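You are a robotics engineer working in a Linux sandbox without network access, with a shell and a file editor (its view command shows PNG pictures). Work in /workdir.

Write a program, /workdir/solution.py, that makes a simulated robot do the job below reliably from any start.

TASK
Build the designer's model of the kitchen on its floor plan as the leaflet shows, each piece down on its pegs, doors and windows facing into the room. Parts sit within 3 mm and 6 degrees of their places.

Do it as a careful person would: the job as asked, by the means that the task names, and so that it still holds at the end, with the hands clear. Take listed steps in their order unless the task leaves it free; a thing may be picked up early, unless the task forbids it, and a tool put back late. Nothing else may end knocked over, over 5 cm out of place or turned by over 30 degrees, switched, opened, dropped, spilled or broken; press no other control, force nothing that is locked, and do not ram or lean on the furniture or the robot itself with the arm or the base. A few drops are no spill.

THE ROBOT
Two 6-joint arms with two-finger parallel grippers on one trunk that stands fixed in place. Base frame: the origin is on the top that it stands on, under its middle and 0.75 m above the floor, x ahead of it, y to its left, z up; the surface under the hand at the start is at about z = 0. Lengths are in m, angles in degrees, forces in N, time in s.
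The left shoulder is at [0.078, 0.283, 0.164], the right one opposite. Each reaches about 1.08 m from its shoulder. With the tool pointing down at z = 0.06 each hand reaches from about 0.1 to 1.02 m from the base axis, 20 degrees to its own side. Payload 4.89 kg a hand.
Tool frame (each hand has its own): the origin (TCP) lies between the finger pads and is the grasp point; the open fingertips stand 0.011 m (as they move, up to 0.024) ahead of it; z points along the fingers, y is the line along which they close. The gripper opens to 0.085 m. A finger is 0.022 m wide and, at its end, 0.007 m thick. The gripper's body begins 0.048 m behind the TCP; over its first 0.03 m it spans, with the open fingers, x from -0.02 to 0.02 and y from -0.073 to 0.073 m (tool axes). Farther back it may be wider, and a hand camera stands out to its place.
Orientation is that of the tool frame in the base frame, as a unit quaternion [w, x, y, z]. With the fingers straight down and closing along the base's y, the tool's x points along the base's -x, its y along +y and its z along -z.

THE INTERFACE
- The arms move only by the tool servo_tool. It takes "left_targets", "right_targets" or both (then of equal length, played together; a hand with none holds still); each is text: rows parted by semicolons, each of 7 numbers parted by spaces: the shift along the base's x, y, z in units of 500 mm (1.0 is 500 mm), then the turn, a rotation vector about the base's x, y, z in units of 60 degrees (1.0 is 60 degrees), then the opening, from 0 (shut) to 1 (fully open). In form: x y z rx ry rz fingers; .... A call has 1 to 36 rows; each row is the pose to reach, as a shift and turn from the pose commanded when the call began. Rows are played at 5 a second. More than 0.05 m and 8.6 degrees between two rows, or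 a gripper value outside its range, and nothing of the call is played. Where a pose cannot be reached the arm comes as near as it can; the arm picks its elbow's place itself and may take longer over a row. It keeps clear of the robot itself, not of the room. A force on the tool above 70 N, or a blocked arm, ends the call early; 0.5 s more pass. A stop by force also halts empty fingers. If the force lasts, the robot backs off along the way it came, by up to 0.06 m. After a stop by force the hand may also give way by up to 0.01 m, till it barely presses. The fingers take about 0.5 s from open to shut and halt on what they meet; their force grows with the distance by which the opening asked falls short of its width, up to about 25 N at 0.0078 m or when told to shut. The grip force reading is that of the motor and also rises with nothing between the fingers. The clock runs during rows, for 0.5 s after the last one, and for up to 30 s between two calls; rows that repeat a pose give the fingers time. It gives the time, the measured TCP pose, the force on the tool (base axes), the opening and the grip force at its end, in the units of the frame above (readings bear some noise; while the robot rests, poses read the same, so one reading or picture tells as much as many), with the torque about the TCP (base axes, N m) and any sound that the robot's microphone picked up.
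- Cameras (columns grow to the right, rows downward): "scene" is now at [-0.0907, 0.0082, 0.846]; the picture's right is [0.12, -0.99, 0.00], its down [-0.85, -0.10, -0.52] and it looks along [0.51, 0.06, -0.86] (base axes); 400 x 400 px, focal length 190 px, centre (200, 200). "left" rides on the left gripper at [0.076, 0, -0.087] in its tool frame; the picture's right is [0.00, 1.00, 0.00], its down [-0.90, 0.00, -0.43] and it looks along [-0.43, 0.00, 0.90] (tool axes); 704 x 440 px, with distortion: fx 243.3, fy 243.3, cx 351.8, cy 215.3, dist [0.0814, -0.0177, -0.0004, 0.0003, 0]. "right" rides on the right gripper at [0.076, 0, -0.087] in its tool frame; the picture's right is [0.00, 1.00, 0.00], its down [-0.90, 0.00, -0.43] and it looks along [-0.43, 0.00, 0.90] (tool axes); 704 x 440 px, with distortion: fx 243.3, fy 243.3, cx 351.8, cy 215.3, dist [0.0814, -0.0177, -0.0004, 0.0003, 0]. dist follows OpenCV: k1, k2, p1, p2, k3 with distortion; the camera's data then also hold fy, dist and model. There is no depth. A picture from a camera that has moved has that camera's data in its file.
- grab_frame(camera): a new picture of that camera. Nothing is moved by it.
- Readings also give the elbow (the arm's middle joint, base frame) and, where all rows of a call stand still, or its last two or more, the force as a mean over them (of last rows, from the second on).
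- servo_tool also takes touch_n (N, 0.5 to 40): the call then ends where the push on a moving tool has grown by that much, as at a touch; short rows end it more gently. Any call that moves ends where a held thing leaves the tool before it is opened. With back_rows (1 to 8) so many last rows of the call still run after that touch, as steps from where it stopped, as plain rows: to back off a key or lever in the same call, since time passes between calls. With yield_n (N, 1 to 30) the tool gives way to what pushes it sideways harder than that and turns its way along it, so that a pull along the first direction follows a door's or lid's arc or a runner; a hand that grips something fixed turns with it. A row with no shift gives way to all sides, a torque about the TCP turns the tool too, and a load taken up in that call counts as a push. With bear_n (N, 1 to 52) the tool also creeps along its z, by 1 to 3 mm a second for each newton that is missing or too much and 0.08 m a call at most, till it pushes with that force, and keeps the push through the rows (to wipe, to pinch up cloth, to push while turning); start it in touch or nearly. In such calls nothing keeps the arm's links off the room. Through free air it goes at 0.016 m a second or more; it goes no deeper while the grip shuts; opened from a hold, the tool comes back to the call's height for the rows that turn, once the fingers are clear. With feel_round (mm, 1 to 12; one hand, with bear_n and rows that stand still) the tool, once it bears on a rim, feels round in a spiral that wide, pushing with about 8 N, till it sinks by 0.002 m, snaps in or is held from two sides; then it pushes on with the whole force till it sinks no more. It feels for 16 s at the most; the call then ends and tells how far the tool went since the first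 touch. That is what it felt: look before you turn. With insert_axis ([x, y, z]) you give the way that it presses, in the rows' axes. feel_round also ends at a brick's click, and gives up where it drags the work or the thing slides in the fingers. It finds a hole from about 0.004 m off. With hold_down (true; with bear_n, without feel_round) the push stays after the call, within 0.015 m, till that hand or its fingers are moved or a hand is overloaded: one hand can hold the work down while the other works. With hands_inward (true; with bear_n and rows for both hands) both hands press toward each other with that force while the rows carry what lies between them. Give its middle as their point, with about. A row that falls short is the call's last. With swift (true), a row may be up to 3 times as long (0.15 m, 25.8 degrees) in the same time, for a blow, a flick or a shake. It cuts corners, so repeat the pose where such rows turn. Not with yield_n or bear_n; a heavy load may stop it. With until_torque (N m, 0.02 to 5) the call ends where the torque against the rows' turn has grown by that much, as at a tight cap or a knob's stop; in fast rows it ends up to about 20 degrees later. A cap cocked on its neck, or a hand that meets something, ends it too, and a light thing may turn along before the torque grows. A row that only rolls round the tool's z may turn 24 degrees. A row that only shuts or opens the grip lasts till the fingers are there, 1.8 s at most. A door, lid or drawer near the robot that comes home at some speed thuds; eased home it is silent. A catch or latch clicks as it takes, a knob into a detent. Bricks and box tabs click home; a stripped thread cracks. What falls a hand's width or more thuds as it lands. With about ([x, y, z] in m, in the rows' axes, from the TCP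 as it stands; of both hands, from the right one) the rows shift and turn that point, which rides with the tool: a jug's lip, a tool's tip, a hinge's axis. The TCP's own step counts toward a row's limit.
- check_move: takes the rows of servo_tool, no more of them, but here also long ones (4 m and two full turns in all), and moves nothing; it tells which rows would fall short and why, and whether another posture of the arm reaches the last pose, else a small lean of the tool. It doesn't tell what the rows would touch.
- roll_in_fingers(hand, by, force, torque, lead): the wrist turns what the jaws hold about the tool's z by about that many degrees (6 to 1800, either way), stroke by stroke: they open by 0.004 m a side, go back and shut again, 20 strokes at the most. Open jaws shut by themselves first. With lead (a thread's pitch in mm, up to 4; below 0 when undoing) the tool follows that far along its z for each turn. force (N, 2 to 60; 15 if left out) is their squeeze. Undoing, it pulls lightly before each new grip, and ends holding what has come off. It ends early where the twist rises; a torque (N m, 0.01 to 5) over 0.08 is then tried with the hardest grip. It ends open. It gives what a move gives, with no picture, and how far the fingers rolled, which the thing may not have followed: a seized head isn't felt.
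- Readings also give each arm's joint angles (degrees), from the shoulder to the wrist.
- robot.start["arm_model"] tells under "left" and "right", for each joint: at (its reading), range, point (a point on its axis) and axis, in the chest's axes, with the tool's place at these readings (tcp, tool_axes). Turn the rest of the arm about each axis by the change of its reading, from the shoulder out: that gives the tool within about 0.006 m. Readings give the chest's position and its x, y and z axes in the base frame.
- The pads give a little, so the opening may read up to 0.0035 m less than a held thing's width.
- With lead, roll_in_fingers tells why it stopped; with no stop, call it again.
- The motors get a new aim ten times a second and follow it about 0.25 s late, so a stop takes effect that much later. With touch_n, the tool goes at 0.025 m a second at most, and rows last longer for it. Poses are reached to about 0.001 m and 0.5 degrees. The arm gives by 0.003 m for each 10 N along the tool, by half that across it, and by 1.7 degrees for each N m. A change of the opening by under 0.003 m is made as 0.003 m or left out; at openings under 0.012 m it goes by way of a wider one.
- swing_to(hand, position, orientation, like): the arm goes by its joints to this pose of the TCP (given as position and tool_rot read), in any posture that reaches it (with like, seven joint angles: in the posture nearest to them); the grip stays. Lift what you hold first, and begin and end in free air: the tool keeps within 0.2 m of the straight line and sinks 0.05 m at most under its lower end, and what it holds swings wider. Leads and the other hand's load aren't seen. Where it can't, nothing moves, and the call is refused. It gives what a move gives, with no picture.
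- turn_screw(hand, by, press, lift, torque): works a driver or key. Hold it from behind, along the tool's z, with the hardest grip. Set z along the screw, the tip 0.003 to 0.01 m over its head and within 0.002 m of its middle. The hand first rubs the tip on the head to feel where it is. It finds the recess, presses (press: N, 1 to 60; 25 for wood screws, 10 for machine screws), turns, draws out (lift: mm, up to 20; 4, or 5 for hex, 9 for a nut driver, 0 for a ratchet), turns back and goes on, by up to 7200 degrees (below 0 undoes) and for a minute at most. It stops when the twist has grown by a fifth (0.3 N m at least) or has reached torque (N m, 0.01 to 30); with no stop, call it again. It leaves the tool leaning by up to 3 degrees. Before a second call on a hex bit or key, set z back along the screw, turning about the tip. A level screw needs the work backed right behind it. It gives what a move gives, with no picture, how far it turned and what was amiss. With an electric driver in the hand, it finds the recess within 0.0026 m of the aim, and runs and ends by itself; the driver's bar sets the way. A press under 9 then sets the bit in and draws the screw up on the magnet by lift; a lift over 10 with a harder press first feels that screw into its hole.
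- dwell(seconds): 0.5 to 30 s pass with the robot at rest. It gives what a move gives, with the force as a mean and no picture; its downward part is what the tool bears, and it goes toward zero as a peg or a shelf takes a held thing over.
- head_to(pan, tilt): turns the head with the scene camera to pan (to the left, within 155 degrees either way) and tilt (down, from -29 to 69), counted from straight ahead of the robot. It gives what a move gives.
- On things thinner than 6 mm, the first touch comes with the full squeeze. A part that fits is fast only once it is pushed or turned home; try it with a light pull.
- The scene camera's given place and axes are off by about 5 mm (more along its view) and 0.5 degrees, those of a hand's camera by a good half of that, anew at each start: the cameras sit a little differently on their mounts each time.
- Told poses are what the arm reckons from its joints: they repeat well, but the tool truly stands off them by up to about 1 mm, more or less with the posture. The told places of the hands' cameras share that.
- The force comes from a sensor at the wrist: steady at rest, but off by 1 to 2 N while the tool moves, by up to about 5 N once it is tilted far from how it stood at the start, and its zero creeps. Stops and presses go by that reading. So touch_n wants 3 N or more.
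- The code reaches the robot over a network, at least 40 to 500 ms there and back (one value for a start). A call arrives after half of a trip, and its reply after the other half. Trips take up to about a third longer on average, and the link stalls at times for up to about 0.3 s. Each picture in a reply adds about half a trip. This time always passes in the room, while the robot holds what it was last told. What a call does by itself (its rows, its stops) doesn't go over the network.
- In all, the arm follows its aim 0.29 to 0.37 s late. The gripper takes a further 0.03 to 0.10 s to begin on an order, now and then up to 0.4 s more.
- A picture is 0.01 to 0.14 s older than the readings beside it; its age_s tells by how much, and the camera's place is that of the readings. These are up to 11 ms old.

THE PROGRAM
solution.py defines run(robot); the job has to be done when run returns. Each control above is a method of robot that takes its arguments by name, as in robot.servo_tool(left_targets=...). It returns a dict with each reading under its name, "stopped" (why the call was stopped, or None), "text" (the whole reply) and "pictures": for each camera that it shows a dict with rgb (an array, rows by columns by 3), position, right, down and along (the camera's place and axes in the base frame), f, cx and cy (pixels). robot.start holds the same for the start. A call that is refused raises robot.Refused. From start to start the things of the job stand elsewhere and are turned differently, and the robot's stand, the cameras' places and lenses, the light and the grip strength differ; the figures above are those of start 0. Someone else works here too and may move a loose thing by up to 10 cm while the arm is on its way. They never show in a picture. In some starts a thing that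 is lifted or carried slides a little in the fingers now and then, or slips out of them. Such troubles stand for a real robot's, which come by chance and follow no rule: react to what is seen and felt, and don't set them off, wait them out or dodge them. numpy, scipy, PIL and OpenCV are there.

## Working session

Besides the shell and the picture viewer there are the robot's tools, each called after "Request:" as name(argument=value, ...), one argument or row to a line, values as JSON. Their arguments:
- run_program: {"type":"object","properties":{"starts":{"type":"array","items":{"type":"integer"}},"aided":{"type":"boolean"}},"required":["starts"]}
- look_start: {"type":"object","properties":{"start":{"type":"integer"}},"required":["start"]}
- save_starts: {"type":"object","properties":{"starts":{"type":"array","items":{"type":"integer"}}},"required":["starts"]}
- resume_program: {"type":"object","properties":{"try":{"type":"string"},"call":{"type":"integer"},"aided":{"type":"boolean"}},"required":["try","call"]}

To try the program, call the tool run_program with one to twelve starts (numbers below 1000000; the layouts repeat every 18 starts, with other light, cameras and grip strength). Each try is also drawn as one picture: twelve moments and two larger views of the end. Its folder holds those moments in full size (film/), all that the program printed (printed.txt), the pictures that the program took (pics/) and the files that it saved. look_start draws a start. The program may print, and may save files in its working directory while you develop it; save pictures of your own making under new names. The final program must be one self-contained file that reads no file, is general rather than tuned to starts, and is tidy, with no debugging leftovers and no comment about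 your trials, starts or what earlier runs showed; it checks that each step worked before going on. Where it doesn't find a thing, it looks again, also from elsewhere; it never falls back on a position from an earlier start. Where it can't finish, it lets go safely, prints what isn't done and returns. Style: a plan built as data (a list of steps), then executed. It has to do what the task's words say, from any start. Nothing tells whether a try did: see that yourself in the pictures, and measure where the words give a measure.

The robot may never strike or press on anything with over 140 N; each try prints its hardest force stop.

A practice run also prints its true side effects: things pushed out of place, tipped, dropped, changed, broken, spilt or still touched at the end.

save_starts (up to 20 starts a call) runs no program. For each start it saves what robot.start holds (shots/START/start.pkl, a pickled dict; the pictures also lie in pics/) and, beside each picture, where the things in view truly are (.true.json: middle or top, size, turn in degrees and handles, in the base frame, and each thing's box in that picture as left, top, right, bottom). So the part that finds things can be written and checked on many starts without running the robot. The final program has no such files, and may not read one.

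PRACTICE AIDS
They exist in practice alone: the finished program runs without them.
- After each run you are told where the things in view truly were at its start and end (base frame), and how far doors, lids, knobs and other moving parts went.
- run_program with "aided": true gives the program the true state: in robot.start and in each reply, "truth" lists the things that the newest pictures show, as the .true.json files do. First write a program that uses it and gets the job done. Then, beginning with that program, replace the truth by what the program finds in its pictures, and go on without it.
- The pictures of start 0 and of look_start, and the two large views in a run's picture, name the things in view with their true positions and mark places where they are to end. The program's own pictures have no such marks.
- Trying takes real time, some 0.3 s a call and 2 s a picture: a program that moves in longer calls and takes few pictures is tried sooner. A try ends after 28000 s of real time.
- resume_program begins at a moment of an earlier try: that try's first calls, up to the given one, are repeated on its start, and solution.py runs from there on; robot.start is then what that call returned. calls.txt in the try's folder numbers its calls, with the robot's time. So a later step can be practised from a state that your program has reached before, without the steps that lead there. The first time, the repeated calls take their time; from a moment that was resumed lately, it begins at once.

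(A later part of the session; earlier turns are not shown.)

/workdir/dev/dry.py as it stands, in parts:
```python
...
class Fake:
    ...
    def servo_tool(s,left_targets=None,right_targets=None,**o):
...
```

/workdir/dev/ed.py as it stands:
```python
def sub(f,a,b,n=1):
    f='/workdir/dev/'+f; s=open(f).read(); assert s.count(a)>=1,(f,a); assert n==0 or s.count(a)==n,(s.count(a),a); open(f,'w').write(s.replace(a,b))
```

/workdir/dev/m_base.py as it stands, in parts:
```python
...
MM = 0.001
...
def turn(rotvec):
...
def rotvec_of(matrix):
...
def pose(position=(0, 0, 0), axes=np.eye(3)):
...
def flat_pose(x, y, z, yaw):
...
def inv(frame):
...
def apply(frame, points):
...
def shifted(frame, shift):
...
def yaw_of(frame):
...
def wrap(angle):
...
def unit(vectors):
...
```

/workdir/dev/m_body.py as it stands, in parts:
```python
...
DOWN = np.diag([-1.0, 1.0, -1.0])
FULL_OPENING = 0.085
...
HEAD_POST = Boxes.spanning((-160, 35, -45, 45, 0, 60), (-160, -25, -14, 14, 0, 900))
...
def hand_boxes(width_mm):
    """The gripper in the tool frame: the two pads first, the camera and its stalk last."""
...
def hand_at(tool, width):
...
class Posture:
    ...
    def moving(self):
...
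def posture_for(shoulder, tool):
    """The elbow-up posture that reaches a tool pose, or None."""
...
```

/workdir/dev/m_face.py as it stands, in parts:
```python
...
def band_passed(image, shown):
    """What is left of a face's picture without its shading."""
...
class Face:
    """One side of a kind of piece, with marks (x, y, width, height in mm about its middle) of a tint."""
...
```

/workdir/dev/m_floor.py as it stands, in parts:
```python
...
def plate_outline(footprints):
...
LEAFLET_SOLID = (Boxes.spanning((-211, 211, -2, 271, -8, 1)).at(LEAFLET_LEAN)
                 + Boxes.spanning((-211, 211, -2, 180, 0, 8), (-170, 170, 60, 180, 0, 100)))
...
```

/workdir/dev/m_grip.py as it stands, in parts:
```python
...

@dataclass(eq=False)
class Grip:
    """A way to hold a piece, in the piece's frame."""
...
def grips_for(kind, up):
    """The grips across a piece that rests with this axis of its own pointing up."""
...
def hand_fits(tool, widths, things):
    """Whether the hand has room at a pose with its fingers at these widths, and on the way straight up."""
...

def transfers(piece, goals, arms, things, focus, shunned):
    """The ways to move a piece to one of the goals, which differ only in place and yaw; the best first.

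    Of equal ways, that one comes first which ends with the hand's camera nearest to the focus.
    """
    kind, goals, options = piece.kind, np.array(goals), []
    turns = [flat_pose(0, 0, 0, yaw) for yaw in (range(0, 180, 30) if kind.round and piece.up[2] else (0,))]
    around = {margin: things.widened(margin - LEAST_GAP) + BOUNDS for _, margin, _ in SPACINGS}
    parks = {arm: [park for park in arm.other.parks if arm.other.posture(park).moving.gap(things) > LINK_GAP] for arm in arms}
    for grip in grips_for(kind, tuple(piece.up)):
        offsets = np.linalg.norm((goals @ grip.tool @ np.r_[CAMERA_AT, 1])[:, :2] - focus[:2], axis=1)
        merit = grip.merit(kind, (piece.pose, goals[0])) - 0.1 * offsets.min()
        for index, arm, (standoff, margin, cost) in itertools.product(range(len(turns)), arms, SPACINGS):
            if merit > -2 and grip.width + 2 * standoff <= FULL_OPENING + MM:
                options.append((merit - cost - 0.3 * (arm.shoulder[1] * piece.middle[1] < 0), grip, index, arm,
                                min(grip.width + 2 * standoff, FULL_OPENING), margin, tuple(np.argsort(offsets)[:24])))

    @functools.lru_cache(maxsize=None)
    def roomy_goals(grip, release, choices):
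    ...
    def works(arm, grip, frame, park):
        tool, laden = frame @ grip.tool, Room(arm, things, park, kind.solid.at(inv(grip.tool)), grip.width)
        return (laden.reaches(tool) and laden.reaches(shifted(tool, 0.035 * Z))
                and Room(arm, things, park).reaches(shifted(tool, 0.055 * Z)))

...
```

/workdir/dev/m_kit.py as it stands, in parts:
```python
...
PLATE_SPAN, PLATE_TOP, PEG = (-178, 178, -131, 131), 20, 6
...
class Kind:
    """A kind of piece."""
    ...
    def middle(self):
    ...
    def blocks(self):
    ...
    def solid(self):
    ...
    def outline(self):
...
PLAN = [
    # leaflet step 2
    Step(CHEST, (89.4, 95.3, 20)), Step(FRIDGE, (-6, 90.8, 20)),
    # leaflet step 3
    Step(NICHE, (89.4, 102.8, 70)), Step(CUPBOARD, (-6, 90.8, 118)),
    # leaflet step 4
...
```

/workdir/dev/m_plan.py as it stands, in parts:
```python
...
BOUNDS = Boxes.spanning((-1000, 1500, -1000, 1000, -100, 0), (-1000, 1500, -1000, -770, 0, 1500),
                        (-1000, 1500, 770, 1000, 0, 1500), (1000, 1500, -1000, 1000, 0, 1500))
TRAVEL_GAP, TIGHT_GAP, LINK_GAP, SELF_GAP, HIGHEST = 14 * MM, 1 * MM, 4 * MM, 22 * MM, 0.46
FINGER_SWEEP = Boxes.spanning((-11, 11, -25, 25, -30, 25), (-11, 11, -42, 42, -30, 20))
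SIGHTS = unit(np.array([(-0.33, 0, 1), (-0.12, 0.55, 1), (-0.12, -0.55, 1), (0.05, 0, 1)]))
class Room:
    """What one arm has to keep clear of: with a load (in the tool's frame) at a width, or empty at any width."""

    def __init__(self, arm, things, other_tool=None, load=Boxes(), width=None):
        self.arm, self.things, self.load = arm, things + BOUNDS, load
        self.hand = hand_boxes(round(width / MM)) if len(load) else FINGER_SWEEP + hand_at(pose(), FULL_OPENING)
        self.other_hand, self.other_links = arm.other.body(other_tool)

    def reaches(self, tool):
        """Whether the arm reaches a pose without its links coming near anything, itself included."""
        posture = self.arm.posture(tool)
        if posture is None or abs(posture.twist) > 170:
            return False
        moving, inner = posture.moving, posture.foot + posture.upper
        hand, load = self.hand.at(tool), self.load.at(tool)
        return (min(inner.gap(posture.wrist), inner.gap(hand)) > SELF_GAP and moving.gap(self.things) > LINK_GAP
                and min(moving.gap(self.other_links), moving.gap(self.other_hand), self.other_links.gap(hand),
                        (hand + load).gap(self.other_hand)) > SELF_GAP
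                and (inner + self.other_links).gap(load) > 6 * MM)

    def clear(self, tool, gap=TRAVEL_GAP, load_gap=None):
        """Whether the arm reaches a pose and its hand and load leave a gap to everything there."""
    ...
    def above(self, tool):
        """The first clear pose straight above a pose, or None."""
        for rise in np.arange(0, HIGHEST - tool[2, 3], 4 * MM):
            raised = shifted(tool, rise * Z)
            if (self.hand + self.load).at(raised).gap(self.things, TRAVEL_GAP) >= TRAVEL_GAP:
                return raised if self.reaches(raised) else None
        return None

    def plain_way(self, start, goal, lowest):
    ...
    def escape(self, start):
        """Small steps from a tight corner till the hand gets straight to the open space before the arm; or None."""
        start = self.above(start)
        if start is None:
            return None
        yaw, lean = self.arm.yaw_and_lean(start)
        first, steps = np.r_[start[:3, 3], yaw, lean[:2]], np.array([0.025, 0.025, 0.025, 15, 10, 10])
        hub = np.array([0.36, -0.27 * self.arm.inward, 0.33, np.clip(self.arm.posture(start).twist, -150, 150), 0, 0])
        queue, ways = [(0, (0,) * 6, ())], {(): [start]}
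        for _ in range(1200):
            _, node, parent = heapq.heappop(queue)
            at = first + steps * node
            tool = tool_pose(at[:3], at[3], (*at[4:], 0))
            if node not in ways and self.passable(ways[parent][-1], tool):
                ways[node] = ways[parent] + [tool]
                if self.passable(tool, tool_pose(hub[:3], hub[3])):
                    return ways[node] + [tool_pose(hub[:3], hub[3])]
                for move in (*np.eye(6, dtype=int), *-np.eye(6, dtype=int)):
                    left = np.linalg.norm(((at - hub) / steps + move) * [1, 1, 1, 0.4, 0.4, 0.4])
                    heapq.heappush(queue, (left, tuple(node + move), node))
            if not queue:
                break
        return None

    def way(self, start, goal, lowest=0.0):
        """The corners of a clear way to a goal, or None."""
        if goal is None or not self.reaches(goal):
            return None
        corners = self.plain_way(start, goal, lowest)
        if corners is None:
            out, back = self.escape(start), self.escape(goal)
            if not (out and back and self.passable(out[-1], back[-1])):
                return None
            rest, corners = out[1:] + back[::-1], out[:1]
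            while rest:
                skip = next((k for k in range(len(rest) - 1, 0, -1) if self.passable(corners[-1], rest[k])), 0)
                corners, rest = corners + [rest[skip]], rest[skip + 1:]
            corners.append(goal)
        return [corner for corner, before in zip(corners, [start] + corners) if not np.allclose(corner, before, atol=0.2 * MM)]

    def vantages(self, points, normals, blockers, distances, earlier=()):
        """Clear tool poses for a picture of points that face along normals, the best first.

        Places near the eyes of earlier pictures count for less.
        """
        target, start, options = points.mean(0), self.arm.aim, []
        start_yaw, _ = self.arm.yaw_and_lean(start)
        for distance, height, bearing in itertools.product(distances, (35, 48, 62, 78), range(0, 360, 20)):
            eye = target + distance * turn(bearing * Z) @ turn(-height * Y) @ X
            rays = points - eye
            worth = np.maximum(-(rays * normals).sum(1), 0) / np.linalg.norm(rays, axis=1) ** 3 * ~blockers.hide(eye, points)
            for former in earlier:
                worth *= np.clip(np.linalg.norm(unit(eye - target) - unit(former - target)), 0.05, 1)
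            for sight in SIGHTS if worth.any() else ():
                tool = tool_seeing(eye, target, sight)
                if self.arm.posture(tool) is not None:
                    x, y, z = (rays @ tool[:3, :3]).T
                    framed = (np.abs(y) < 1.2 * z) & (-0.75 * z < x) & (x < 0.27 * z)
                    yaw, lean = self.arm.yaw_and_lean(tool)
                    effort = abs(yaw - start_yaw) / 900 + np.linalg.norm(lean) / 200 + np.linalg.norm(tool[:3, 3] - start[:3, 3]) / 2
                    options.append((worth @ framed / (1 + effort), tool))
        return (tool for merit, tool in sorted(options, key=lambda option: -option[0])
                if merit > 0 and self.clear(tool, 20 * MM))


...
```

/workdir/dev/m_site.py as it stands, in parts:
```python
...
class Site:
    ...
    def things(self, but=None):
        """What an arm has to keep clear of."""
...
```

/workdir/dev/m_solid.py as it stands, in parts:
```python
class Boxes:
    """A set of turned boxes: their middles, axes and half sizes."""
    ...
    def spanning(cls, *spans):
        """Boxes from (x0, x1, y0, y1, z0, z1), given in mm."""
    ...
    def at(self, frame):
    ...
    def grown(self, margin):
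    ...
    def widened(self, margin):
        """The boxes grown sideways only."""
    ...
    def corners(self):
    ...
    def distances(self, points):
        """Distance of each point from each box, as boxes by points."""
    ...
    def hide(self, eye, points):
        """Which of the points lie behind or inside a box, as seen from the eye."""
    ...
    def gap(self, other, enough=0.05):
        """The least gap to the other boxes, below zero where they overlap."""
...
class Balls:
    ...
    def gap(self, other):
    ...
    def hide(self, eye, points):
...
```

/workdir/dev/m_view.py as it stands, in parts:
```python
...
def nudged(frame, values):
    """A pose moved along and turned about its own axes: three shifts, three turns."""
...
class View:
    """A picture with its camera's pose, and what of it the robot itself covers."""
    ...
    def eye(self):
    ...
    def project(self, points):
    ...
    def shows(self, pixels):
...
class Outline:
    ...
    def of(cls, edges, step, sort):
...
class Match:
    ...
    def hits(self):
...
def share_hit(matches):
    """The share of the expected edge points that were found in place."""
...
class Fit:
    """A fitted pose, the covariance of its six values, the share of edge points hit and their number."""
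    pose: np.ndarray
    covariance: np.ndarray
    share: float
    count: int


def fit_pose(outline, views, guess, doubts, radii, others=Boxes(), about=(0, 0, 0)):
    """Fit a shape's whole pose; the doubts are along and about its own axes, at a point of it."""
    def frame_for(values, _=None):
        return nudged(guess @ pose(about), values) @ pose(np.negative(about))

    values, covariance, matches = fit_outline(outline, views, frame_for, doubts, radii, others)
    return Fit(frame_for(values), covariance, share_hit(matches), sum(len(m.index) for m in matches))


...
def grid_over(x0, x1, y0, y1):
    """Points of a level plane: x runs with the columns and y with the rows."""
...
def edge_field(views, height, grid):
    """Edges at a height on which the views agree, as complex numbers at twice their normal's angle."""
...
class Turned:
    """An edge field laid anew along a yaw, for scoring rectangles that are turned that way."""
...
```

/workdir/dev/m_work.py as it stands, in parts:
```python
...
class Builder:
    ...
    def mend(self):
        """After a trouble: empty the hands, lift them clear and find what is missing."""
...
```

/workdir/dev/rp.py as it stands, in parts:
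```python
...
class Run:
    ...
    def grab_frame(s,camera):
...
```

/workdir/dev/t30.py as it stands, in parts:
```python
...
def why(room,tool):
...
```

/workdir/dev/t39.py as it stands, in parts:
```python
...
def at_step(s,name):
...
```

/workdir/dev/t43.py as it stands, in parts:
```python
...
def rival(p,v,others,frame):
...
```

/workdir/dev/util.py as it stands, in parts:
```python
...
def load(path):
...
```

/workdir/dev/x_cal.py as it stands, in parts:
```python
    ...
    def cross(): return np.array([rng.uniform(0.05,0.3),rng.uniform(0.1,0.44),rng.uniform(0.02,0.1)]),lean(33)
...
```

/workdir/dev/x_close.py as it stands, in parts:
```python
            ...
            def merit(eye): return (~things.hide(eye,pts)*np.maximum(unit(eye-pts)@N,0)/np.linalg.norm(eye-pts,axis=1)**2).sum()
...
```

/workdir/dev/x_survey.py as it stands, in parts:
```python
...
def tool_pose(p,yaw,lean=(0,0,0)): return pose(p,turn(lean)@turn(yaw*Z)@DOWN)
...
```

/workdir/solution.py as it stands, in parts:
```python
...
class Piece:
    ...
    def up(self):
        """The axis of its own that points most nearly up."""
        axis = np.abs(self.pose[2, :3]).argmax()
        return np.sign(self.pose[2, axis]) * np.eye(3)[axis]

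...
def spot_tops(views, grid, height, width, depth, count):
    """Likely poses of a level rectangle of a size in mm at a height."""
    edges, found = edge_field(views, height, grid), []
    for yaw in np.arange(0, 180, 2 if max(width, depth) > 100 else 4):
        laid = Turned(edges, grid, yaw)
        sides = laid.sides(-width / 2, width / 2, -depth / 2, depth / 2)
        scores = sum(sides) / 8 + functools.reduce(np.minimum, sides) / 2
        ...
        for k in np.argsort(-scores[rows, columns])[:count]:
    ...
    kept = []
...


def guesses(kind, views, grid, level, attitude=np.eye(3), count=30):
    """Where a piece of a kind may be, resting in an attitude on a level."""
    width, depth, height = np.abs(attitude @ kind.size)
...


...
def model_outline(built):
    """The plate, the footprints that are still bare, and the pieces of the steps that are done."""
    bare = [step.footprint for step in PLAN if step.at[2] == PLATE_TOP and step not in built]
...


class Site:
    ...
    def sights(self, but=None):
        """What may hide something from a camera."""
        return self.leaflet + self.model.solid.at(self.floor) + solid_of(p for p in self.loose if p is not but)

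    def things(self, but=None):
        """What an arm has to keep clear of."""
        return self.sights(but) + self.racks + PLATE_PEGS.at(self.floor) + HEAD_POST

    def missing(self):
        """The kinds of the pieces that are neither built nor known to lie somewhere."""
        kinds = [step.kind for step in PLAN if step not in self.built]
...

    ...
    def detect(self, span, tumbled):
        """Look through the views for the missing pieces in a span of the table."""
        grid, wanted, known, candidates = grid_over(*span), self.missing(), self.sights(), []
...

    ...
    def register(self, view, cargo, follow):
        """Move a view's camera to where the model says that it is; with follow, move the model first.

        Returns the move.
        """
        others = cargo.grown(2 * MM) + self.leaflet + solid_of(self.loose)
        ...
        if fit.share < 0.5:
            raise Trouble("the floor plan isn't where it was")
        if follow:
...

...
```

View /tmp/a.png

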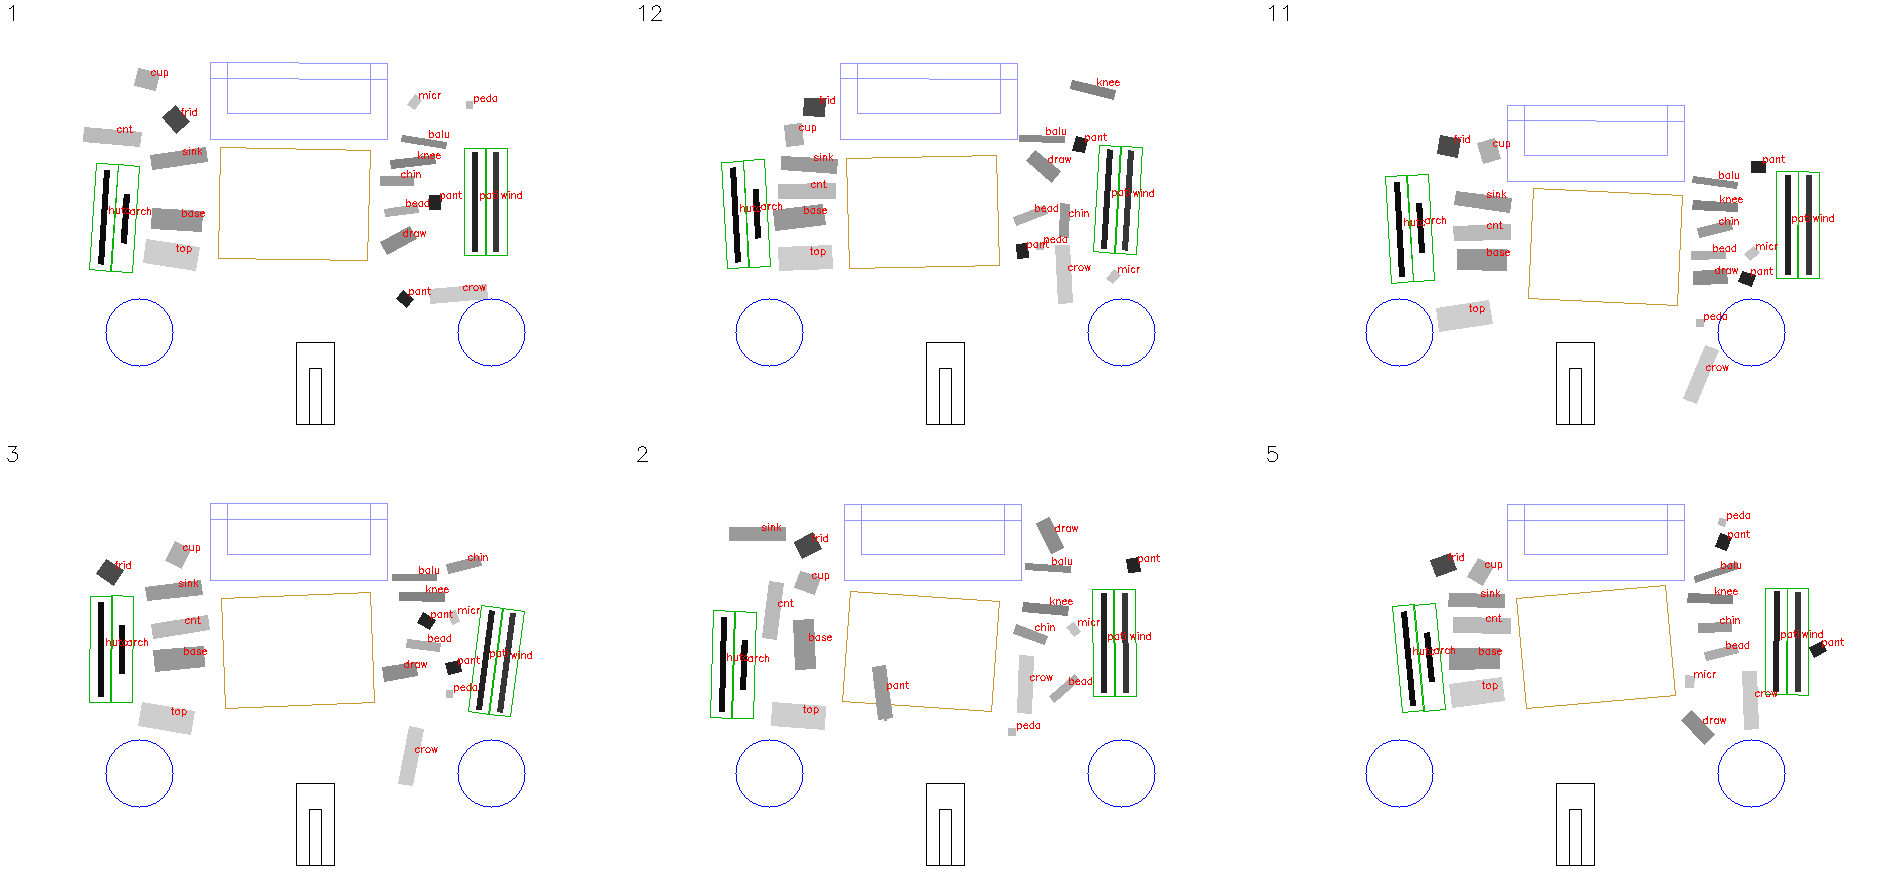

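```bash
cd /workdir; cat > dev/t51.py <<'E'
from t39 import *
for s,name in ((1,'crown molding'),(12,'microwave'),(3,'island top')):
    b,st,p=at_step(s,name); site=b.site; K=p.kind; th=site.things(p); print(s,name,p.pose[:3,3].round(3),round(yaw_of(p.pose)))
    G=sorted(grips_for(K,(0,0,1)),key=lambda g:-g.merit(K,(p.pose,p.pose)))
    for a in b.arms:
      res=[]
      for g in G:
        T=p.pose@g.tool
        if not hand_fits(T,(g.width,g.width+0.006),th+BOUNDS): continue
        for k,park in enumerate(a.other.parks if a.shoulder[1]*p.middle[1]<0 else a.other.parks[:1]):
            w=[why(Room(a,th,park,K.solid.at(inv(g.tool)),g.width),shifted(T,r*Z)) for r in (0,0.035)]
            if any(x is None for x in w) or abs(w[0][1])>170: continue
            m=np.minimum(w[0][2],w[1][2]); res.append(((m-[22,4,22,6,22,22,22,22]).min(),round(g.merit(K,(p.pose,p.pose)),2),(g.contact/MM).round().tolist(),T[:3,2].round(2).tolist(),k,w[0][:2],m.astype(int).tolist()))
      print(a.side,len(res))
      for r in sorted(res,key=lambda r:-r[0])[:4]: print('  ',r)
E
time python dev/t51.py
```

```text
1 crown molding [ 0.151 -0.34   0.   ] -86
right 299
   (np.float64(-4.0), np.float64(-0.07), [-17.0, 0.0, 9.0], [0.04, -0.54, -0.84], 0, (38, -129), [19, 102, 29, 2, 340, 550, 380, 50])
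   (np.float64(-4.0), np.float64(-0.07), [-17.0, 0.0, 9.0], [0.04, -0.54, -0.84], 0, (38, 51), [19, 102, 29, 2, 340, 550, 403, 50])
   (np.float64(-4.0), np.float64(-0.15), [-17.0, 0.0, 9.0], [0.04, -0.54, -0.84], 0, (38, 51), [20, 102, 29, 2, 341, 550, 403, 50])
   (np.float64(-4.0), np.float64(-0.15), [-17.0, 0.0, 9.0], [0.04, -0.54, -0.84], 0, (38, -129), [20, 102, 29, 2, 341, 550, 379, 50])
left 5428
   (np.float64(-20.0), np.float64(-0.44), [1.0, 0.0, 9.0], [0.06, -0.84, -0.54], 3, (-68, 170), [146, 5, 345, 482, 28, 286, 2, 50])
   (np.float64(-20.0), np.float64(-0.49), [-4.0, 0.0, 9.0], [0.06, -0.84, -0.54], 3, (-68, 170), [146, 5, 344, 484, 30, 287, 2, 50])
   (np.float64(-20.0), np.float64(-0.52), [6.0, 0.0, 9.0], [0.06, -0.84, -0.54], 3, (-68, 170), [146, 4, 347, 480, 26, 286, 2, 50])
   (np.float64(-20.0), np.float64(-0.57), [-9.0, 0.0, 9.0], [0.06, -0.84, -0.54], 3, (-68, 170), [146, 5, 342, 486, 32, 288, 2, 50])
12 microwave [ 0.192 -0.4    0.   ] -134
right 10
   (np.float64(-74.0), np.float64(0.45), [0.0, -6.0, 12.0], [-0.15, 0.15, -0.98], 0, (-58, -166), [-21, -62, -52, 38, 156, 479, 563, 50])
   (np.float64(-74.0), np.float64(0.41), [0.0, -6.0, 13.0], [-0.15, 0.15, -0.98], 0, (-58, -166), [-20, -62, -52, 38, 156, 479, 563, 50])
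   (np.float64(-75.0), np.float64(0.38), [0.0, -6.0, 13.0], [-0.15, 0.15, -0.98], 0, (-58, -166), [-19, -62, -53, 38, 156, 479, 563, 50])
   (np.float64(-75.0), np.float64(0.38), [0.0, -6.0, 14.0], [-0.15, 0.15, -0.98], 0, (-58, -166), [-19, -62, -53, 38, 156, 479, 563, 50])
left 1844
   (np.float64(-11.0), np.float64(0.5), [0.0, -6.0, 11.0], [-0.15, 0.15, -0.98], 1, (-70, -155), [146, -7, 381, 473, 47, 84, 24, 50])
   (np.float64(-11.0), np.float64(0.5), [0.0, -6.0, 11.0], [-0.15, 0.15, -0.98], 3, (-70, -155), [146, -7, 381, 473, 48, 99, 24, 50])
   (np.float64(-11.0), np.float64(0.5), [0.0, -6.0, 11.0], [-0.15, 0.15, -0.98], 3, (-70, 25), [146, -7, 349, 473, 48, 99, 16, 50])
   (np.float64(-11.0), np.float64(0.45), [0.0, -6.0, 12.0], [-0.15, 0.15, -0.98], 1, (-70, -155), [146, -7, 380, 474, 47, 83, 24, 50])
3 island top [0.191 0.354 0.   ] -10
right 2352
   (np.float64(3.0), np.float64(-0.25), [0.0, 2.0, 7.0], [0.12, 0.7, -0.71], 3, (68, 9), [146, 13, 398, 528, 43, 255, 25, 50])
   (np.float64(3.0), np.float64(-0.26), [0.0, -3.0, 7.0], [0.12, 0.7, -0.71], 3, (68, 9), [146, 14, 397, 531, 43, 258, 25, 50])
   (np.float64(3.0), np.float64(-0.36), [0.0, -8.0, 7.0], [0.12, 0.7, -0.71], 3, (68, 9), [146, 11, 396, 533, 43, 260, 25, 50])
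   (np.float64(3.0), np.float64(-0.45), [0.0, -13.0, 7.0], [0.12, 0.7, -0.71], 3, (67, 9), [146, 7, 395, 536, 43, 263, 25, 50])
left 118
   (np.float64(27.0), np.float64(-1.02), [0.0, -43.0, 7.0], [0.12, 0.7, -0.71], 0, (-45, -45), [59, 59, 51, 33, 281, 504, 372, 50])
   (np.float64(27.0), np.float64(-1.02), [0.0, -43.0, 7.0], [0.12, 0.7, -0.71], 0, (-45, 135), [59, 59, 51, 33, 281, 504, 370, 50])
   (np.float64(27.0), np.float64(-1.12), [0.0, -48.0, 7.0], [0.12, 0.7, -0.71], 0, (-46, 136), [63, 59, 54, 33, 276, 500, 365, 50])
   (np.float64(27.0), np.float64(-1.12), [0.0, -48.0, 7.0], [0.12, 0.7, -0.71], 0, (-46, -44), [63, 59, 54, 33, 276, 500, 367, 50])
real	0m38.957s
user	0m38.978s
sys	0m0.088s
```

```bash
cd /workdir/dev; mkdir -p old; cp m_*.py x_log.py old/
cat > m_arm.py <<'E'


# ----------------------------------------------------------------------------
# An arm: its moves and its camera
# ----------------------------------------------------------------------------

ROW_SHIFT, ROW_TURN, MOST_ROWS, ROWS_A_SECOND = 0.045, 8.0, 36, 5
TOUCH = 5.0
PARKS = ((0.44, 0.42, 0.32), (0.46, 0.3, 0.38), (0.34, 0.64, 0.3), (0.44, 0.2, 0.43))


class Trouble(Exception):
    """A step went wrong in a way that a fresh look may mend."""


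class Arm:
    def __init__(self, robot, side):
        self.robot, self.side, self.reading = robot, side, robot.start
        self.shoulder = np.add(robot.start["chest position"], robot.start["arm_model"][side]["point"][0])
        self.inward = -np.sign(self.shoulder[1])
        self.aim, self.opening = self.tool, FULL_OPENING
        self.mount = np.zeros(6)
        self.parks = [tool_pose((x, -self.inward * y, z), 0) for x, y, z in PARKS]
        self.other = self.load = None

    @property
    def tool(self):
        w, x, y, z = self.reading[f"{self.side}_tool_rot"]
        return pose(self.reading[f"{self.side}_position"], Rotation.from_quat([x, y, z, w]).as_matrix())

    @property
    def width(self):
        return self.reading[f"{self.side}_width"]

    @property
    def force(self):
        return np.array(self.reading[f"{self.side}_contact_force"])

    @property
    def cargo(self):
        """The solid of what the hand holds, in the tool's frame."""
        return self.load.piece.kind.solid.at(self.load.hold) if self.load else Boxes()

    @property
    def dropped(self):
        """Whether the fingers have lost their load."""
        return self.load is not None and self.width < self.load.transfer.grip.width / 2

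    def posture(self, tool):
        return posture_for(self.shoulder, tool)

    def body(self, tool=None):
        """The hand and the links at a tool pose, or as they stand now."""
        tool = self.tool if tool is None else tool
        return hand_at(tool, self.width), self.posture(tool).links

    def yaw_and_lean(self, tool):
        """A tool pose as tool_pose takes it, with the yaw counted as the wrist winds."""
        axis = np.cross(-Z, tool[:3, 2])
        lean = unit(axis) * np.degrees(np.arctan2(np.linalg.norm(axis), -tool[2, 2]))
        posture = self.posture(tool)
        about = posture.heading + posture.twist
        return about + wrap(yaw_of(turn(-lean) @ tool[:3, :3] @ DOWN) - about), lean

    def between(self, start, end, shift, angle, eased=False):
        """The poses from start to end in steps of at most that shift and angle."""
        (yaw, lean), (end_yaw, end_lean) = self.yaw_and_lean(start), self.yaw_and_lean(end)
        way = end[:3, 3] - start[:3, 3]
        swing = np.hypot(end_yaw - yaw, np.linalg.norm(end_lean - lean))
        count = int(np.ceil(max(np.linalg.norm(way) / shift, swing / angle, 1)))
        paces = np.r_[0.35, 0.7, np.ones(max(count - 2, 0)), 0.7, 0.35] if eased and count > 1 else np.ones(count)
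        return [tool_pose(start[:3, 3] + part * way, yaw + part * (end_yaw - yaw), lean + part * (end_lean - lean))
                for part in np.cumsum(paces) / paces.sum()]

    def targets(self, poses):
        rows = [np.r_[(row[:3, 3] - self.aim[:3, 3]) / 0.5, rotvec_of(row @ inv(self.aim)) / 60,
                      self.opening / FULL_OPENING] for row in poses]
        return {f"{self.side}_targets": "; ".join(" ".join(f"{value:.6f}" for value in row) for row in rows)}

    def falls_short(self, end):
        """Whether the robot says that it can't go straight to a pose."""
        poses = self.between(self.aim, end, ROW_SHIFT / 2, ROW_TURN)
        return "fall short" in self.robot.check_move(**self.targets(poses))["text"]

    def play(self, poses, **options):
        """Play poses as rows; returns why the robot stopped short, or None."""
        while poses:
            turns = [np.linalg.norm(rotvec_of(b @ inv(a))) for a, b in zip([self.aim] + poses, poses)]
            count = min(MOST_ROWS, np.searchsorted(np.cumsum(turns), 170))
            self.reading = self.robot.servo_tool(**self.targets(poses[:count]), **options)
            self.aim, poses = self.tool if self.reading["stopped"] else poses[count - 1], poses[count:]
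            if self.dropped:
                raise Trouble(f"the {self.load.piece.kind.name} has left the fingers")
            if self.reading["stopped"]:
                return self.reading["stopped"]
        return None

    def move(self, end, pace=1.0, **options):
        """Go straight to a pose through free air.

        The rows count from the commanded pose, which is never told: aim follows it, and is drawn
        toward the readings so that their steady offset drops out but not their scatter.
        """
        for _ in range(2):
            poses = self.between(self.aim, end, pace * ROW_SHIFT, pace * ROW_TURN, eased=True)
            stopped = self.play(poses + [end], **options)
            if stopped:
                raise Trouble(f"the {self.side} arm was {stopped}")
            miss = inv(end) @ self.tool
            if np.linalg.norm(miss[:3, 3]) < 2 * MM and np.linalg.norm(rotvec_of(miss)) < 1:
                self.aim = nudged(end, 0.35 * np.r_[miss[:3, 3], rotvec_of(miss)])
                return
            self.aim = self.tool
        raise Trouble(f"the {self.side} arm fell short")

    def creep(self, end, speed):
        """Go straight to a pose at a speed in m/s, and stop at a touch."""
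        self.move(end, speed / ROWS_A_SECOND / ROW_SHIFT, touch_n=TOUCH)

    def line_up(self, end, pace):
        """Go over a pose without changing height."""
        self.move(shifted(end, (self.aim[2, 3] - end[2, 3]) * Z), pace)

    def set_opening(self, opening):
        self.opening = np.clip(opening, 0, FULL_OPENING)
        self.play([self.aim] * 2)

    def look(self):
        picture = self.robot.grab_frame(camera=self.side)["pictures"][self.side]
        hand, links = self.body()
        return View(picture, self.mount, [hand[:-2].grown(MM), links, *self.other.body()])
E
python - <<'E'
from ed import sub
sub('m_plan.py','''    """What one arm has to keep clear of: with a load (in the tool's frame) at a width, or empty at any width."""
''','''    """What one arm has to keep clear of, with a load (in the tool's frame) and at a width, or at any width."""
''')
sub('m_plan.py','''        self.hand = hand_boxes(round(width / MM)) if len(load) else FINGER_SWEEP + hand_at(pose(), FULL_OPENING)
''','''        self.hand = FINGER_SWEEP + hand_at(pose(), FULL_OPENING) if width is None else hand_at(pose(), width)
''')
sub('m_plan.py','''    def reaches(self, tool):
        """Whether the arm reaches a pose without its links coming near anything, itself included."""''','''    def reaches(self, tool, spare=0.0):
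        """Whether the arm reaches a pose without its links coming near anything, itself included."""''')
sub('m_plan.py','''        return (min(inner.gap(posture.wrist), inner.gap(hand)) > SELF_GAP and moving.gap(self.things) > LINK_GAP
                and min(moving.gap(self.other_links), moving.gap(self.other_hand), self.other_links.gap(hand),
                        (hand + load).gap(self.other_hand)) > SELF_GAP
                and (inner + self.other_links).gap(load) > 6 * MM)
''','''        return (min(inner.gap(posture.wrist), inner.gap(hand)) > SELF_GAP + spare
                and moving.gap(self.things) > LINK_GAP + spare
                and min(moving.gap(self.other_links), moving.gap(self.other_hand), self.other_links.gap(hand),
                        (hand + load).gap(self.other_hand)) > SELF_GAP + spare
                and (inner + self.other_links).gap(load) > TIGHT_GAP)
''')
sub('m_plan.py','''        """The first clear pose straight above a pose, or None."""
        for rise in np.arange(0, HIGHEST - tool[2, 3], 4 * MM):
            raised = shifted(tool, rise * Z)
            if (self.hand + self.load).at(raised).gap(self.things, TRAVEL_GAP) >= TRAVEL_GAP:
                return raised if self.reaches(raised) else None
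        return None
''','''        """The first pose straight above a pose at which the hand and its load are well clear of all things."""
        while tool[2, 3] < HIGHEST and (self.hand + self.load).at(tool).gap(self.things, TRAVEL_GAP) < TRAVEL_GAP:
            tool = shifted(tool, 4 * MM * Z)
        return tool
''')
sub('m_plan.py','''        start = self.above(start)
        if start is None:
            return None
''','''        start = self.above(start)
        if not self.reaches(start):
            return None
''')
sub('m_plan.py','''        if goal is None or not self.reaches(goal):''','''        if not self.reaches(goal):''')
sub('m_plan.py','''                if merit > 0 and self.clear(tool, 20 * MM))''','''                if merit > 0 and self.clear(tool, 20 * MM) and self.reaches(tool, SPARE_GAP))''')
sub('m_plan.py','''TRAVEL_GAP, TIGHT_GAP, LINK_GAP, SELF_GAP, HIGHEST = 14 * MM, 1 * MM, 4 * MM, 22 * MM, 0.46
''','''TRAVEL_GAP, TIGHT_GAP, LINK_GAP, SELF_GAP, SPARE_GAP = np.array([14, 1, 4, 22, 8]) * MM
SAFE_HEIGHT, HIGHEST = 0.21, 0.46
''')
# grips
sub('m_grip.py','''@dataclass(eq=False)
class Transfer:''','''def corner_grips(kind):
    """Grips on two opposite edges of a small piece that stands: just good enough to move it to a better place."""
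    width, depth, height = kind.size
    blade = Kind(kind.name, (np.hypot(width, depth), 10, height), ())
    diagonals = [flat_pose(0, 0, 0, np.degrees(np.arctan2(side * depth, width))) for side in (1, -1)]
    return [Grip(diagonal @ grip.tool, grip.width, apply(diagonal, grip.contact), grip.spread)
            for diagonal in diagonals for grip in grips_for(blade, tuple(Z)) if grip.width > 11 * MM]


@dataclass(eq=False)
class Transfer:''')
sub('m_grip.py','''def transfers(piece, goals, arms, things, focus, shunned):''','''def transfers(piece, grips, goals, arms, things, focus, shunned):''')
sub('m_grip.py','''    for grip in grips_for(kind, tuple(piece.up)):
''','''    for grip in grips:
''')
sub('m_grip.py','''        return (laden.reaches(tool) and laden.reaches(shifted(tool, 0.035 * Z))
                and Room(arm, things, park).reaches(shifted(tool, 0.055 * Z)))''','''        return (laden.reaches(tool) and laden.reaches(shifted(tool, 0.035 * Z))
                and Room(arm, things, park).reaches(shifted(tool, 0.055 * Z)))''')
E
cat > m_detect.py <<'E'


# ----------------------------------------------------------------------------
# Finding the pieces
# ----------------------------------------------------------------------------

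SURE_SHARE, LEAST_SHARE = 0.72, 0.58
RACK_TOP = 8 * MM


@dataclass(eq=False)
class Piece:
    kind: Kind
    pose: np.ndarray
    share: float = 0.0       # how much of its outline the pictures bore out
    sure: bool = False       # whether it is known to be there
    level: bool = True       # whether it rests flat on the table or on its strip
    tumbled: bool = False    # whether it may have any side up
    faced: bool = False      # whether its pose is known to be the right one of those that look alike

    @property
    def solid(self):
        return self.kind.solid.at(self.pose)

    @property
    def middle(self):
        return apply(self.pose, self.kind.middle)

    @property
    def up(self):
        """The axis of its own that points most nearly up."""
        axis = np.abs(self.pose[2, :3]).argmax()
        return np.sign(self.pose[2, axis]) * np.eye(3)[axis]

    @property
    def rack(self):
        """The peg strip that it stands on, if any."""
        if not self.kind.racked or self.tumbled or self.pose[2, 3] < RACK_TOP / 2:
            return Boxes()
        x, y = (127, 26) if self.kind.size[0] > self.kind.size[1] else (26, 127)
        return Boxes.spanning((-x, x, -y, y, -RACK_TOP / MM, PEG)).at(self.pose)

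    def overlaps(self, solid):
        return self.kind.blocks.at(self.pose).gap(solid) < -2.5 * MM

    def fits_among(self, pieces):
        return not any(self.overlaps(other.solid) or self.overlaps(other.rack.widened(-8 * MM)) for other in pieces)


def solid_of(pieces):
    return sum((piece.solid for piece in pieces), Boxes())


def spot_tops(views, grid, height, width, depth, count):
    """Likely poses of a level rectangle of a size in mm at a height."""
    edges, found = edge_field(views, height, grid), []
    for yaw in np.arange(0, 180, 2 if max(width, depth) > 100 else 4):
        laid = Turned(edges, grid, yaw)
        sides = laid.sides(-width / 2, width / 2, -depth / 2, depth / 2)
        scores = sum(sides) / 8 + functools.reduce(np.minimum, sides) / 2
        rows, columns = np.nonzero((scores > 0.08) & (scores == cv2.dilate(scores, np.ones((5, 5)))))
        for k in np.argsort(-scores[rows, columns])[:count]:
            found.append((scores[rows[k], columns[k]], laid.place(rows[k], columns[k])))
    kept = []
    for _, place in sorted(found, key=lambda item: -item[0]):
        if len(kept) < count and all(np.linalg.norm(place[:2, 3] - other[:2, 3]) > 8 * MM for other in kept):
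            kept.append(place)
    return kept


def guesses(kind, views, grid, level, attitude=np.eye(3), count=30):
    """Where a piece of a kind may be, resting in an attitude on a level."""
    width, depth, height = np.abs(attitude @ kind.size)
    resting = pose((level + height * MM / 2) * Z, attitude) @ pose(-kind.middle)
    return [place @ resting for place in spot_tops(views, grid, level + height * MM, width, depth, count)]


def span_round(point, reach):
    return np.repeat(point[:2], 2) + [-reach, reach, -reach, reach]


def nearest_views(views, point, count):
    showing = [view for view in views if view.shows(view.project(point[None]))[0]]
    return sorted(showing, key=lambda view: np.linalg.norm(view.eye - point))[:count]


def is_speckled(piece, views, others):
    face, spreads = Face(piece.kind, Z * np.sign(piece.pose[2, 2] + 0.5)), []
    for view in nearest_views(views, piece.middle, 3):
        colours, shown, _ = face.picture(piece.pose, view, others)
        if shown.mean() > 0.3:
            spreads.append(np.median(np.abs(band_passed(colours.mean(2), shown))[shown]))
    return bool(spreads) and np.median(spreads) > 0.018


def settle(piece):
    """Lay a piece flat on the table if it seems to be very nearly so."""
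    up, height = piece.pose[:3, :3] @ piece.up, abs(piece.up @ piece.kind.half)
    if up[2] > np.cos(np.radians(3)) and abs(piece.middle[2] - height) < 2.5 * MM:
        axes = turn(np.degrees(np.cross(up, Z))) @ piece.pose[:3, :3]
        piece.pose, piece.level = pose((*piece.middle[:2], height), axes) @ pose(-piece.kind.middle), True


def fit_loose(piece, views, others):
    """Move a piece to where the views show it, and rate the fit."""
    kind, upright = piece.kind, np.abs(piece.up)
    free = np.r_[1 - upright, upright] + 1e-3 if piece.level else 1
    fit = fit_pose(kind.outline, nearest_views(views, piece.middle, 7), piece.pose,
                   np.repeat([3 * MM, 4], 3) * free, (5, 3, 2, 1.5)[piece.level:], others, kind.middle)
    piece.pose, piece.share = fit.pose, fit.merit
    if kind.speckled is not None and not piece.sure and is_speckled(piece, views, others) != kind.speckled:
        piece.share /= 2
    if not piece.level:
        settle(piece)


def choose_pieces(candidates, wanted, views, known):
    """The candidates that fit best and don't overlap, one for each wanted kind; and the rest, the best first."""
    chosen = []
    for _ in range(3):
        for piece in candidates:
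            fit_loose(piece, views, known + solid_of(other for other in chosen if not piece.overlaps(other.solid)))
        candidates = sorted((piece for piece in candidates if piece.share > 0.4 and not piece.overlaps(known)),
                            key=lambda piece: -piece.share)
        chosen, open_kinds = [], list(wanted)
        for piece in candidates:
            if piece.share > LEAST_SHARE and piece.kind in open_kinds and piece.fits_among(chosen):
                chosen.append(piece)
                open_kinds.remove(piece.kind)
    return chosen, [piece for piece in candidates if piece not in chosen]


def has_moved(piece, view, others):
    """Whether a view shows that a piece isn't in its place, or shows it clearly better somewhere near."""
    def glance(frame, radii):
        return fit_pose(piece.kind.outline, [view], frame, (2 * MM, 2 * MM, MM, 0.2, 0.2, 2), radii, others,
                        piece.kind.middle)

    here = glance(piece.pose, (3, 2, 1.5))
    if here.count < 20 or here.share > SURE_SHARE:
        return False
    places = guesses(piece.kind, [view], grid_over(*span_round(piece.middle, 0.18)), piece.pose[2, 3], count=12)
    places = [place for place in places if piece.up[2] > 0 and not Piece(piece.kind, place).overlaps(others)]
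    rivals = [glance(place, (4, 2.5, 1.5)) for place in places[:6]]
    return here.share < 0.3 or any(rival.merit > here.share + 0.13 for rival in rivals
                                   if np.linalg.norm(rival.pose[:2, 3] - here.pose[:2, 3]) > 4 * MM)
E
python - <<'E'
from ed import sub
sub('m_view.py','''    """A fitted pose, the covariance of its six values, the share of edge points hit and their number."""
    pose: np.ndarray
    covariance: np.ndarray
    share: float
    count: int
''','''    """A fitted pose, with the covariance of its six values."""
    pose: np.ndarray
    covariance: np.ndarray
    hits: np.ndarray         # for each expected edge point, whether it was found in place
    axes: np.ndarray         # and along which of the shape's axes its edge runs

    @property
    def count(self):
        return len(self.hits)

    @property
    def share(self):
        return self.hits.sum() / max(self.count, 1)

    @property
    def merit(self):
        """The share, taken with doubt where few points show."""
        return self.hits.sum() / (self.count + 12)

    @property
    def even_share(self):
        """The share, with the short edges counting about as much as the long ones."""
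        weights = 1 / (np.bincount(self.axes)[self.axes] + 10)
        return weights @ self.hits / max(weights.sum(), 1e-6)
''')
sub('m_view.py','''    return Fit(frame_for(values), covariance, share_hit(matches), sum(len(m.index) for m in matches))
''','''    index = [k for m in matches for k in m.index]
    return Fit(frame_for(values), covariance, np.array([hit for m in matches for hit in m.hits], bool),
               np.abs(outline.ways[index]).argmax(1))
''')
E
cat > m_site.py <<'E'


# ----------------------------------------------------------------------------
# What stands on the table
# ----------------------------------------------------------------------------

PLATE = Boxes.spanning((*PLATE_SPAN, 0, PLATE_TOP))
PLATE_PEGS = Boxes.spanning((*PLATE_SPAN, PLATE_TOP, PLATE_TOP + PEG))
TABLE_SPAN, TABLE_EDGE = (-0.2, 0.8, -0.66, 0.66), -0.1
MOST_VIEWS = 50


@functools.lru_cache(maxsize=None)
def model_outline(built):
    """The plate, the footprints that are still bare, and the pieces of the steps that are done."""
    bare = [step.footprint for step in PLAN if step.at[2] == PLATE_TOP and step not in built]
    plate = plate_outline(bare)
    plate.solid = PLATE
    return sum((step.kind.outline.at(step.pose) for step in built), plate)


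class Site:
    def __init__(self, floor, leaflet, views):
        self.floor, self.leaflet, self.views = floor, LEAFLET_SOLID.at(leaflet), views
        self.built, self.loose, self.bare_racks = (), [], Boxes()
        self.doubtful = []       # weak finds, which may be worth a closer look
        self.phantoms = []       # finds that a closer look proved false
        self.lost = []           # pieces that have gone from where they were
        self.alarms = []         # the kinds that seemed to have moved, and from where
        self.floor_lost = False

    @property
    def model(self):
        return model_outline(self.built)

    def sights(self, but=None):
        """What may hide something from a camera."""
        return self.leaflet + self.model.solid.at(self.floor) + solid_of(p for p in self.loose if p is not but)

    def things(self, but=None):
        """What an arm has to keep clear of."""
        racks = sum((piece.rack for piece in self.loose), self.bare_racks)
        return self.sights(but) + racks + PLATE_PEGS.at(self.floor) + HEAD_POST

    def missing(self):
        """The kinds of the pieces that are neither built nor known to lie somewhere."""
        kinds = [step.kind for step in PLAN if step not in self.built]
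        for piece in self.loose:
            kinds.remove(piece.kind)
        return kinds

    def on_plate(self, point):
        return PLATE.at(self.floor).distances(point * [1, 1, 0]).min() < 10 * MM

    def may_be(self, piece):
        """Whether a find is a new one, and stands where there is room for it."""
        return (piece.middle[0] > TABLE_EDGE and piece.fits_among(self.loose)
                and not piece.overlaps(self.leaflet + self.model.solid.at(self.floor) + HEAD_POST)
                and not any(false.kind is piece.kind and np.linalg.norm(false.middle - piece.middle) < 12 * MM
                            for false in self.phantoms))

    def candidates(self, kind, grid, lying):
        """Where the views suggest a piece of a kind: as it is laid out or, with lying, in any other way."""
        rests = [(RACK_TOP * kind.racked, np.eye(3))]
        if lying:
            rests += itertools.product((0, (PLATE_TOP + 2) * MM), (np.eye(3), turn(90 * X), turn(90 * Y)))
        former = [piece for piece in self.lost if piece.kind is kind]
        fallen, found = any(piece.tumbled for piece in former), []
        for index, (level, attitude) in enumerate(rests):
            pieces = [Piece(kind, frame, level=index == 0, tumbled=fallen or index > 0)
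                      for frame in guesses(kind, self.views, grid, level, attitude)]
            pieces = [p for p in pieces if self.may_be(p) and (level > RACK_TOP) == self.on_plate(p.middle)]
            found += pieces[:5 if lying else 14]
        for piece, drop in itertools.product(former, np.arange(0, 0.2, 4 * MM)):
            under = Piece(kind, shifted(piece.pose, -drop * Z), level=False, tumbled=piece.tumbled)
            if -2 * MM < under.solid.corners()[..., 2].min() and under.solid.gap(self.things()) < 4 * MM and self.may_be(under):
                found.append(under)
        return found

    def detect(self, span, lying):
        """Look through the views for the missing pieces in a span of the table."""
        grid, wanted = grid_over(*span), self.missing()
        candidates = [piece for kind in dict.fromkeys(wanted) for piece in self.candidates(kind, grid, lying)]
        chosen, self.doubtful = choose_pieces(candidates, wanted, self.views, self.sights())
        for piece in chosen:
            piece.sure = piece.share > SURE_SHARE
        self.loose += chosen

    def next_unsure(self):
        """The tallest find that wants a closer look, else the best weak one of a missing kind; or None."""
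        unsure = [piece for piece in self.loose if not piece.sure]
        if unsure:
            return max(unsure, key=lambda piece: piece.middle[2])
        for piece in self.doubtful:
            if piece.share > 0.5 and piece.kind in self.missing() and self.may_be(piece):
                self.loose.append(piece)
                return piece
        return None

    def headroom(self):
        """The height over which a hand can meet no piece whose place is still unknown."""
        kinds = self.missing() + [piece.kind for piece in self.loose if not piece.sure]
        return max((kind.size[2] * MM + 0.035 for kind in kinds), default=0.0)

    def lose(self, piece):
        """Give up what was known of a piece's place, and the views that still show it there."""
        self.loose = [other for other in self.loose if other is not piece]
        self.lost.append(piece)
        self.views = []

    def note(self, view):
        """Keep a view, and let it confirm and sharpen the poses of the loose pieces near it."""
        def near(piece, reach):
            return piece.sure and np.linalg.norm(piece.middle - view.eye) < reach and nearest_views([view], piece.middle, 1)

        excused = [kind for kind, eye in self.alarms if np.linalg.norm(eye - view.eye) < 0.02]
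        moved = [piece for piece in self.loose
                 if piece.kind not in excused and near(piece, 0.34) and has_moved(piece, view, self.sights(piece))]
        for piece in moved:
            self.alarms.append((piece.kind, view.eye))
            self.lose(piece)
        self.views = self.views[1 - MOST_VIEWS:] + [view]
        if moved:
            raise Trouble(f"the {moved[0].kind.name} isn't where it was")
        for piece in self.loose:
            if near(piece, 0.27):
                fit_loose(piece, self.views, self.sights(piece))

    def fit_model(self, views, floor, cargo=Boxes()):
        others = cargo.grown(2 * MM) + self.leaflet + solid_of(self.loose)
        return fit_pose(self.model, views, floor, (3 * MM, 3 * MM, MM, 0.2, 0.2, 1), (6, 4, 2.5, 1.5, 1.5), others)

    def register(self, view, cargo, follow):
        """Move a view's camera to where the model says that it is; with follow, move the model first.

        Returns the move.
        """
        fit = self.fit_model([view], self.floor, cargo)
        self.floor_lost = fit.share < 0.5
        if self.floor_lost:
            raise Trouble("the floor plan isn't where it was")
        if follow:
            self.floor = flat_pose(*fit.pose[:2, 3], 0, yaw_of(fit.pose))
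        move = self.floor @ inv(fit.pose)
        view.camera = move @ view.camera
        return move

    def find_floor(self, views):
        """Find the plate again, near where it was."""
        size = np.ptp(np.reshape(PLATE_SPAN, (2, 2)), axis=1)
        places = spot_tops(views, grid_over(*span_round(self.floor[:3, 3], 0.34)), PLATE_TOP * MM, *size, 6)
        places = [place @ flat_pose(0, 0, 0, 180 * (place[:3, 0] @ self.floor[:3, 0] < 0)) for place in places]
        fit = max((self.fit_model(views, place) for place in [self.floor, *places]), key=lambda fit: fit.share)
        self.floor, self.floor_lost = flat_pose(*fit.pose[:2, 3], 0, yaw_of(fit.pose)), fit.share < 0.5

    def blind_spots(self, arms):
        """Bare places on the table, those that the views show least first."""
        spots = np.array([(x, y, 0.02) for x in np.arange(0, 0.76, 0.05) for y in np.arange(-0.6, 0.61, 0.05)])
        spots = spots[np.min([np.linalg.norm(spots[:, :2] - arm.shoulder[:2], axis=1) for arm in arms], axis=0) > 0.12]
        spots = spots[self.things().distances(spots + 0.01 * Z).min(0) > 0]
        seen = sum((view.shows(view.project(spots)) * ~self.sights().hide(view.eye, spots)
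                    / ((spots - view.eye) ** 2).sum(1) for view in self.views), np.zeros(len(spots)))
        return spots[np.argsort(seen)]

    def free_spots(self, piece, radius):
        """Bare places in easy reach with that much room round them, the nearest to a piece first."""
        spots = np.array([(x, y, 0) for x in np.arange(0.25, 0.7, 0.025) for y in np.arange(-0.5, 0.51, 0.025)])
        spots = spots[self.things(piece).distances(spots + 10 * MM * Z).min(0) > radius]
        return spots[np.argsort(np.linalg.norm(spots - piece.middle, axis=1))]
E
```

```text
(no output)
```

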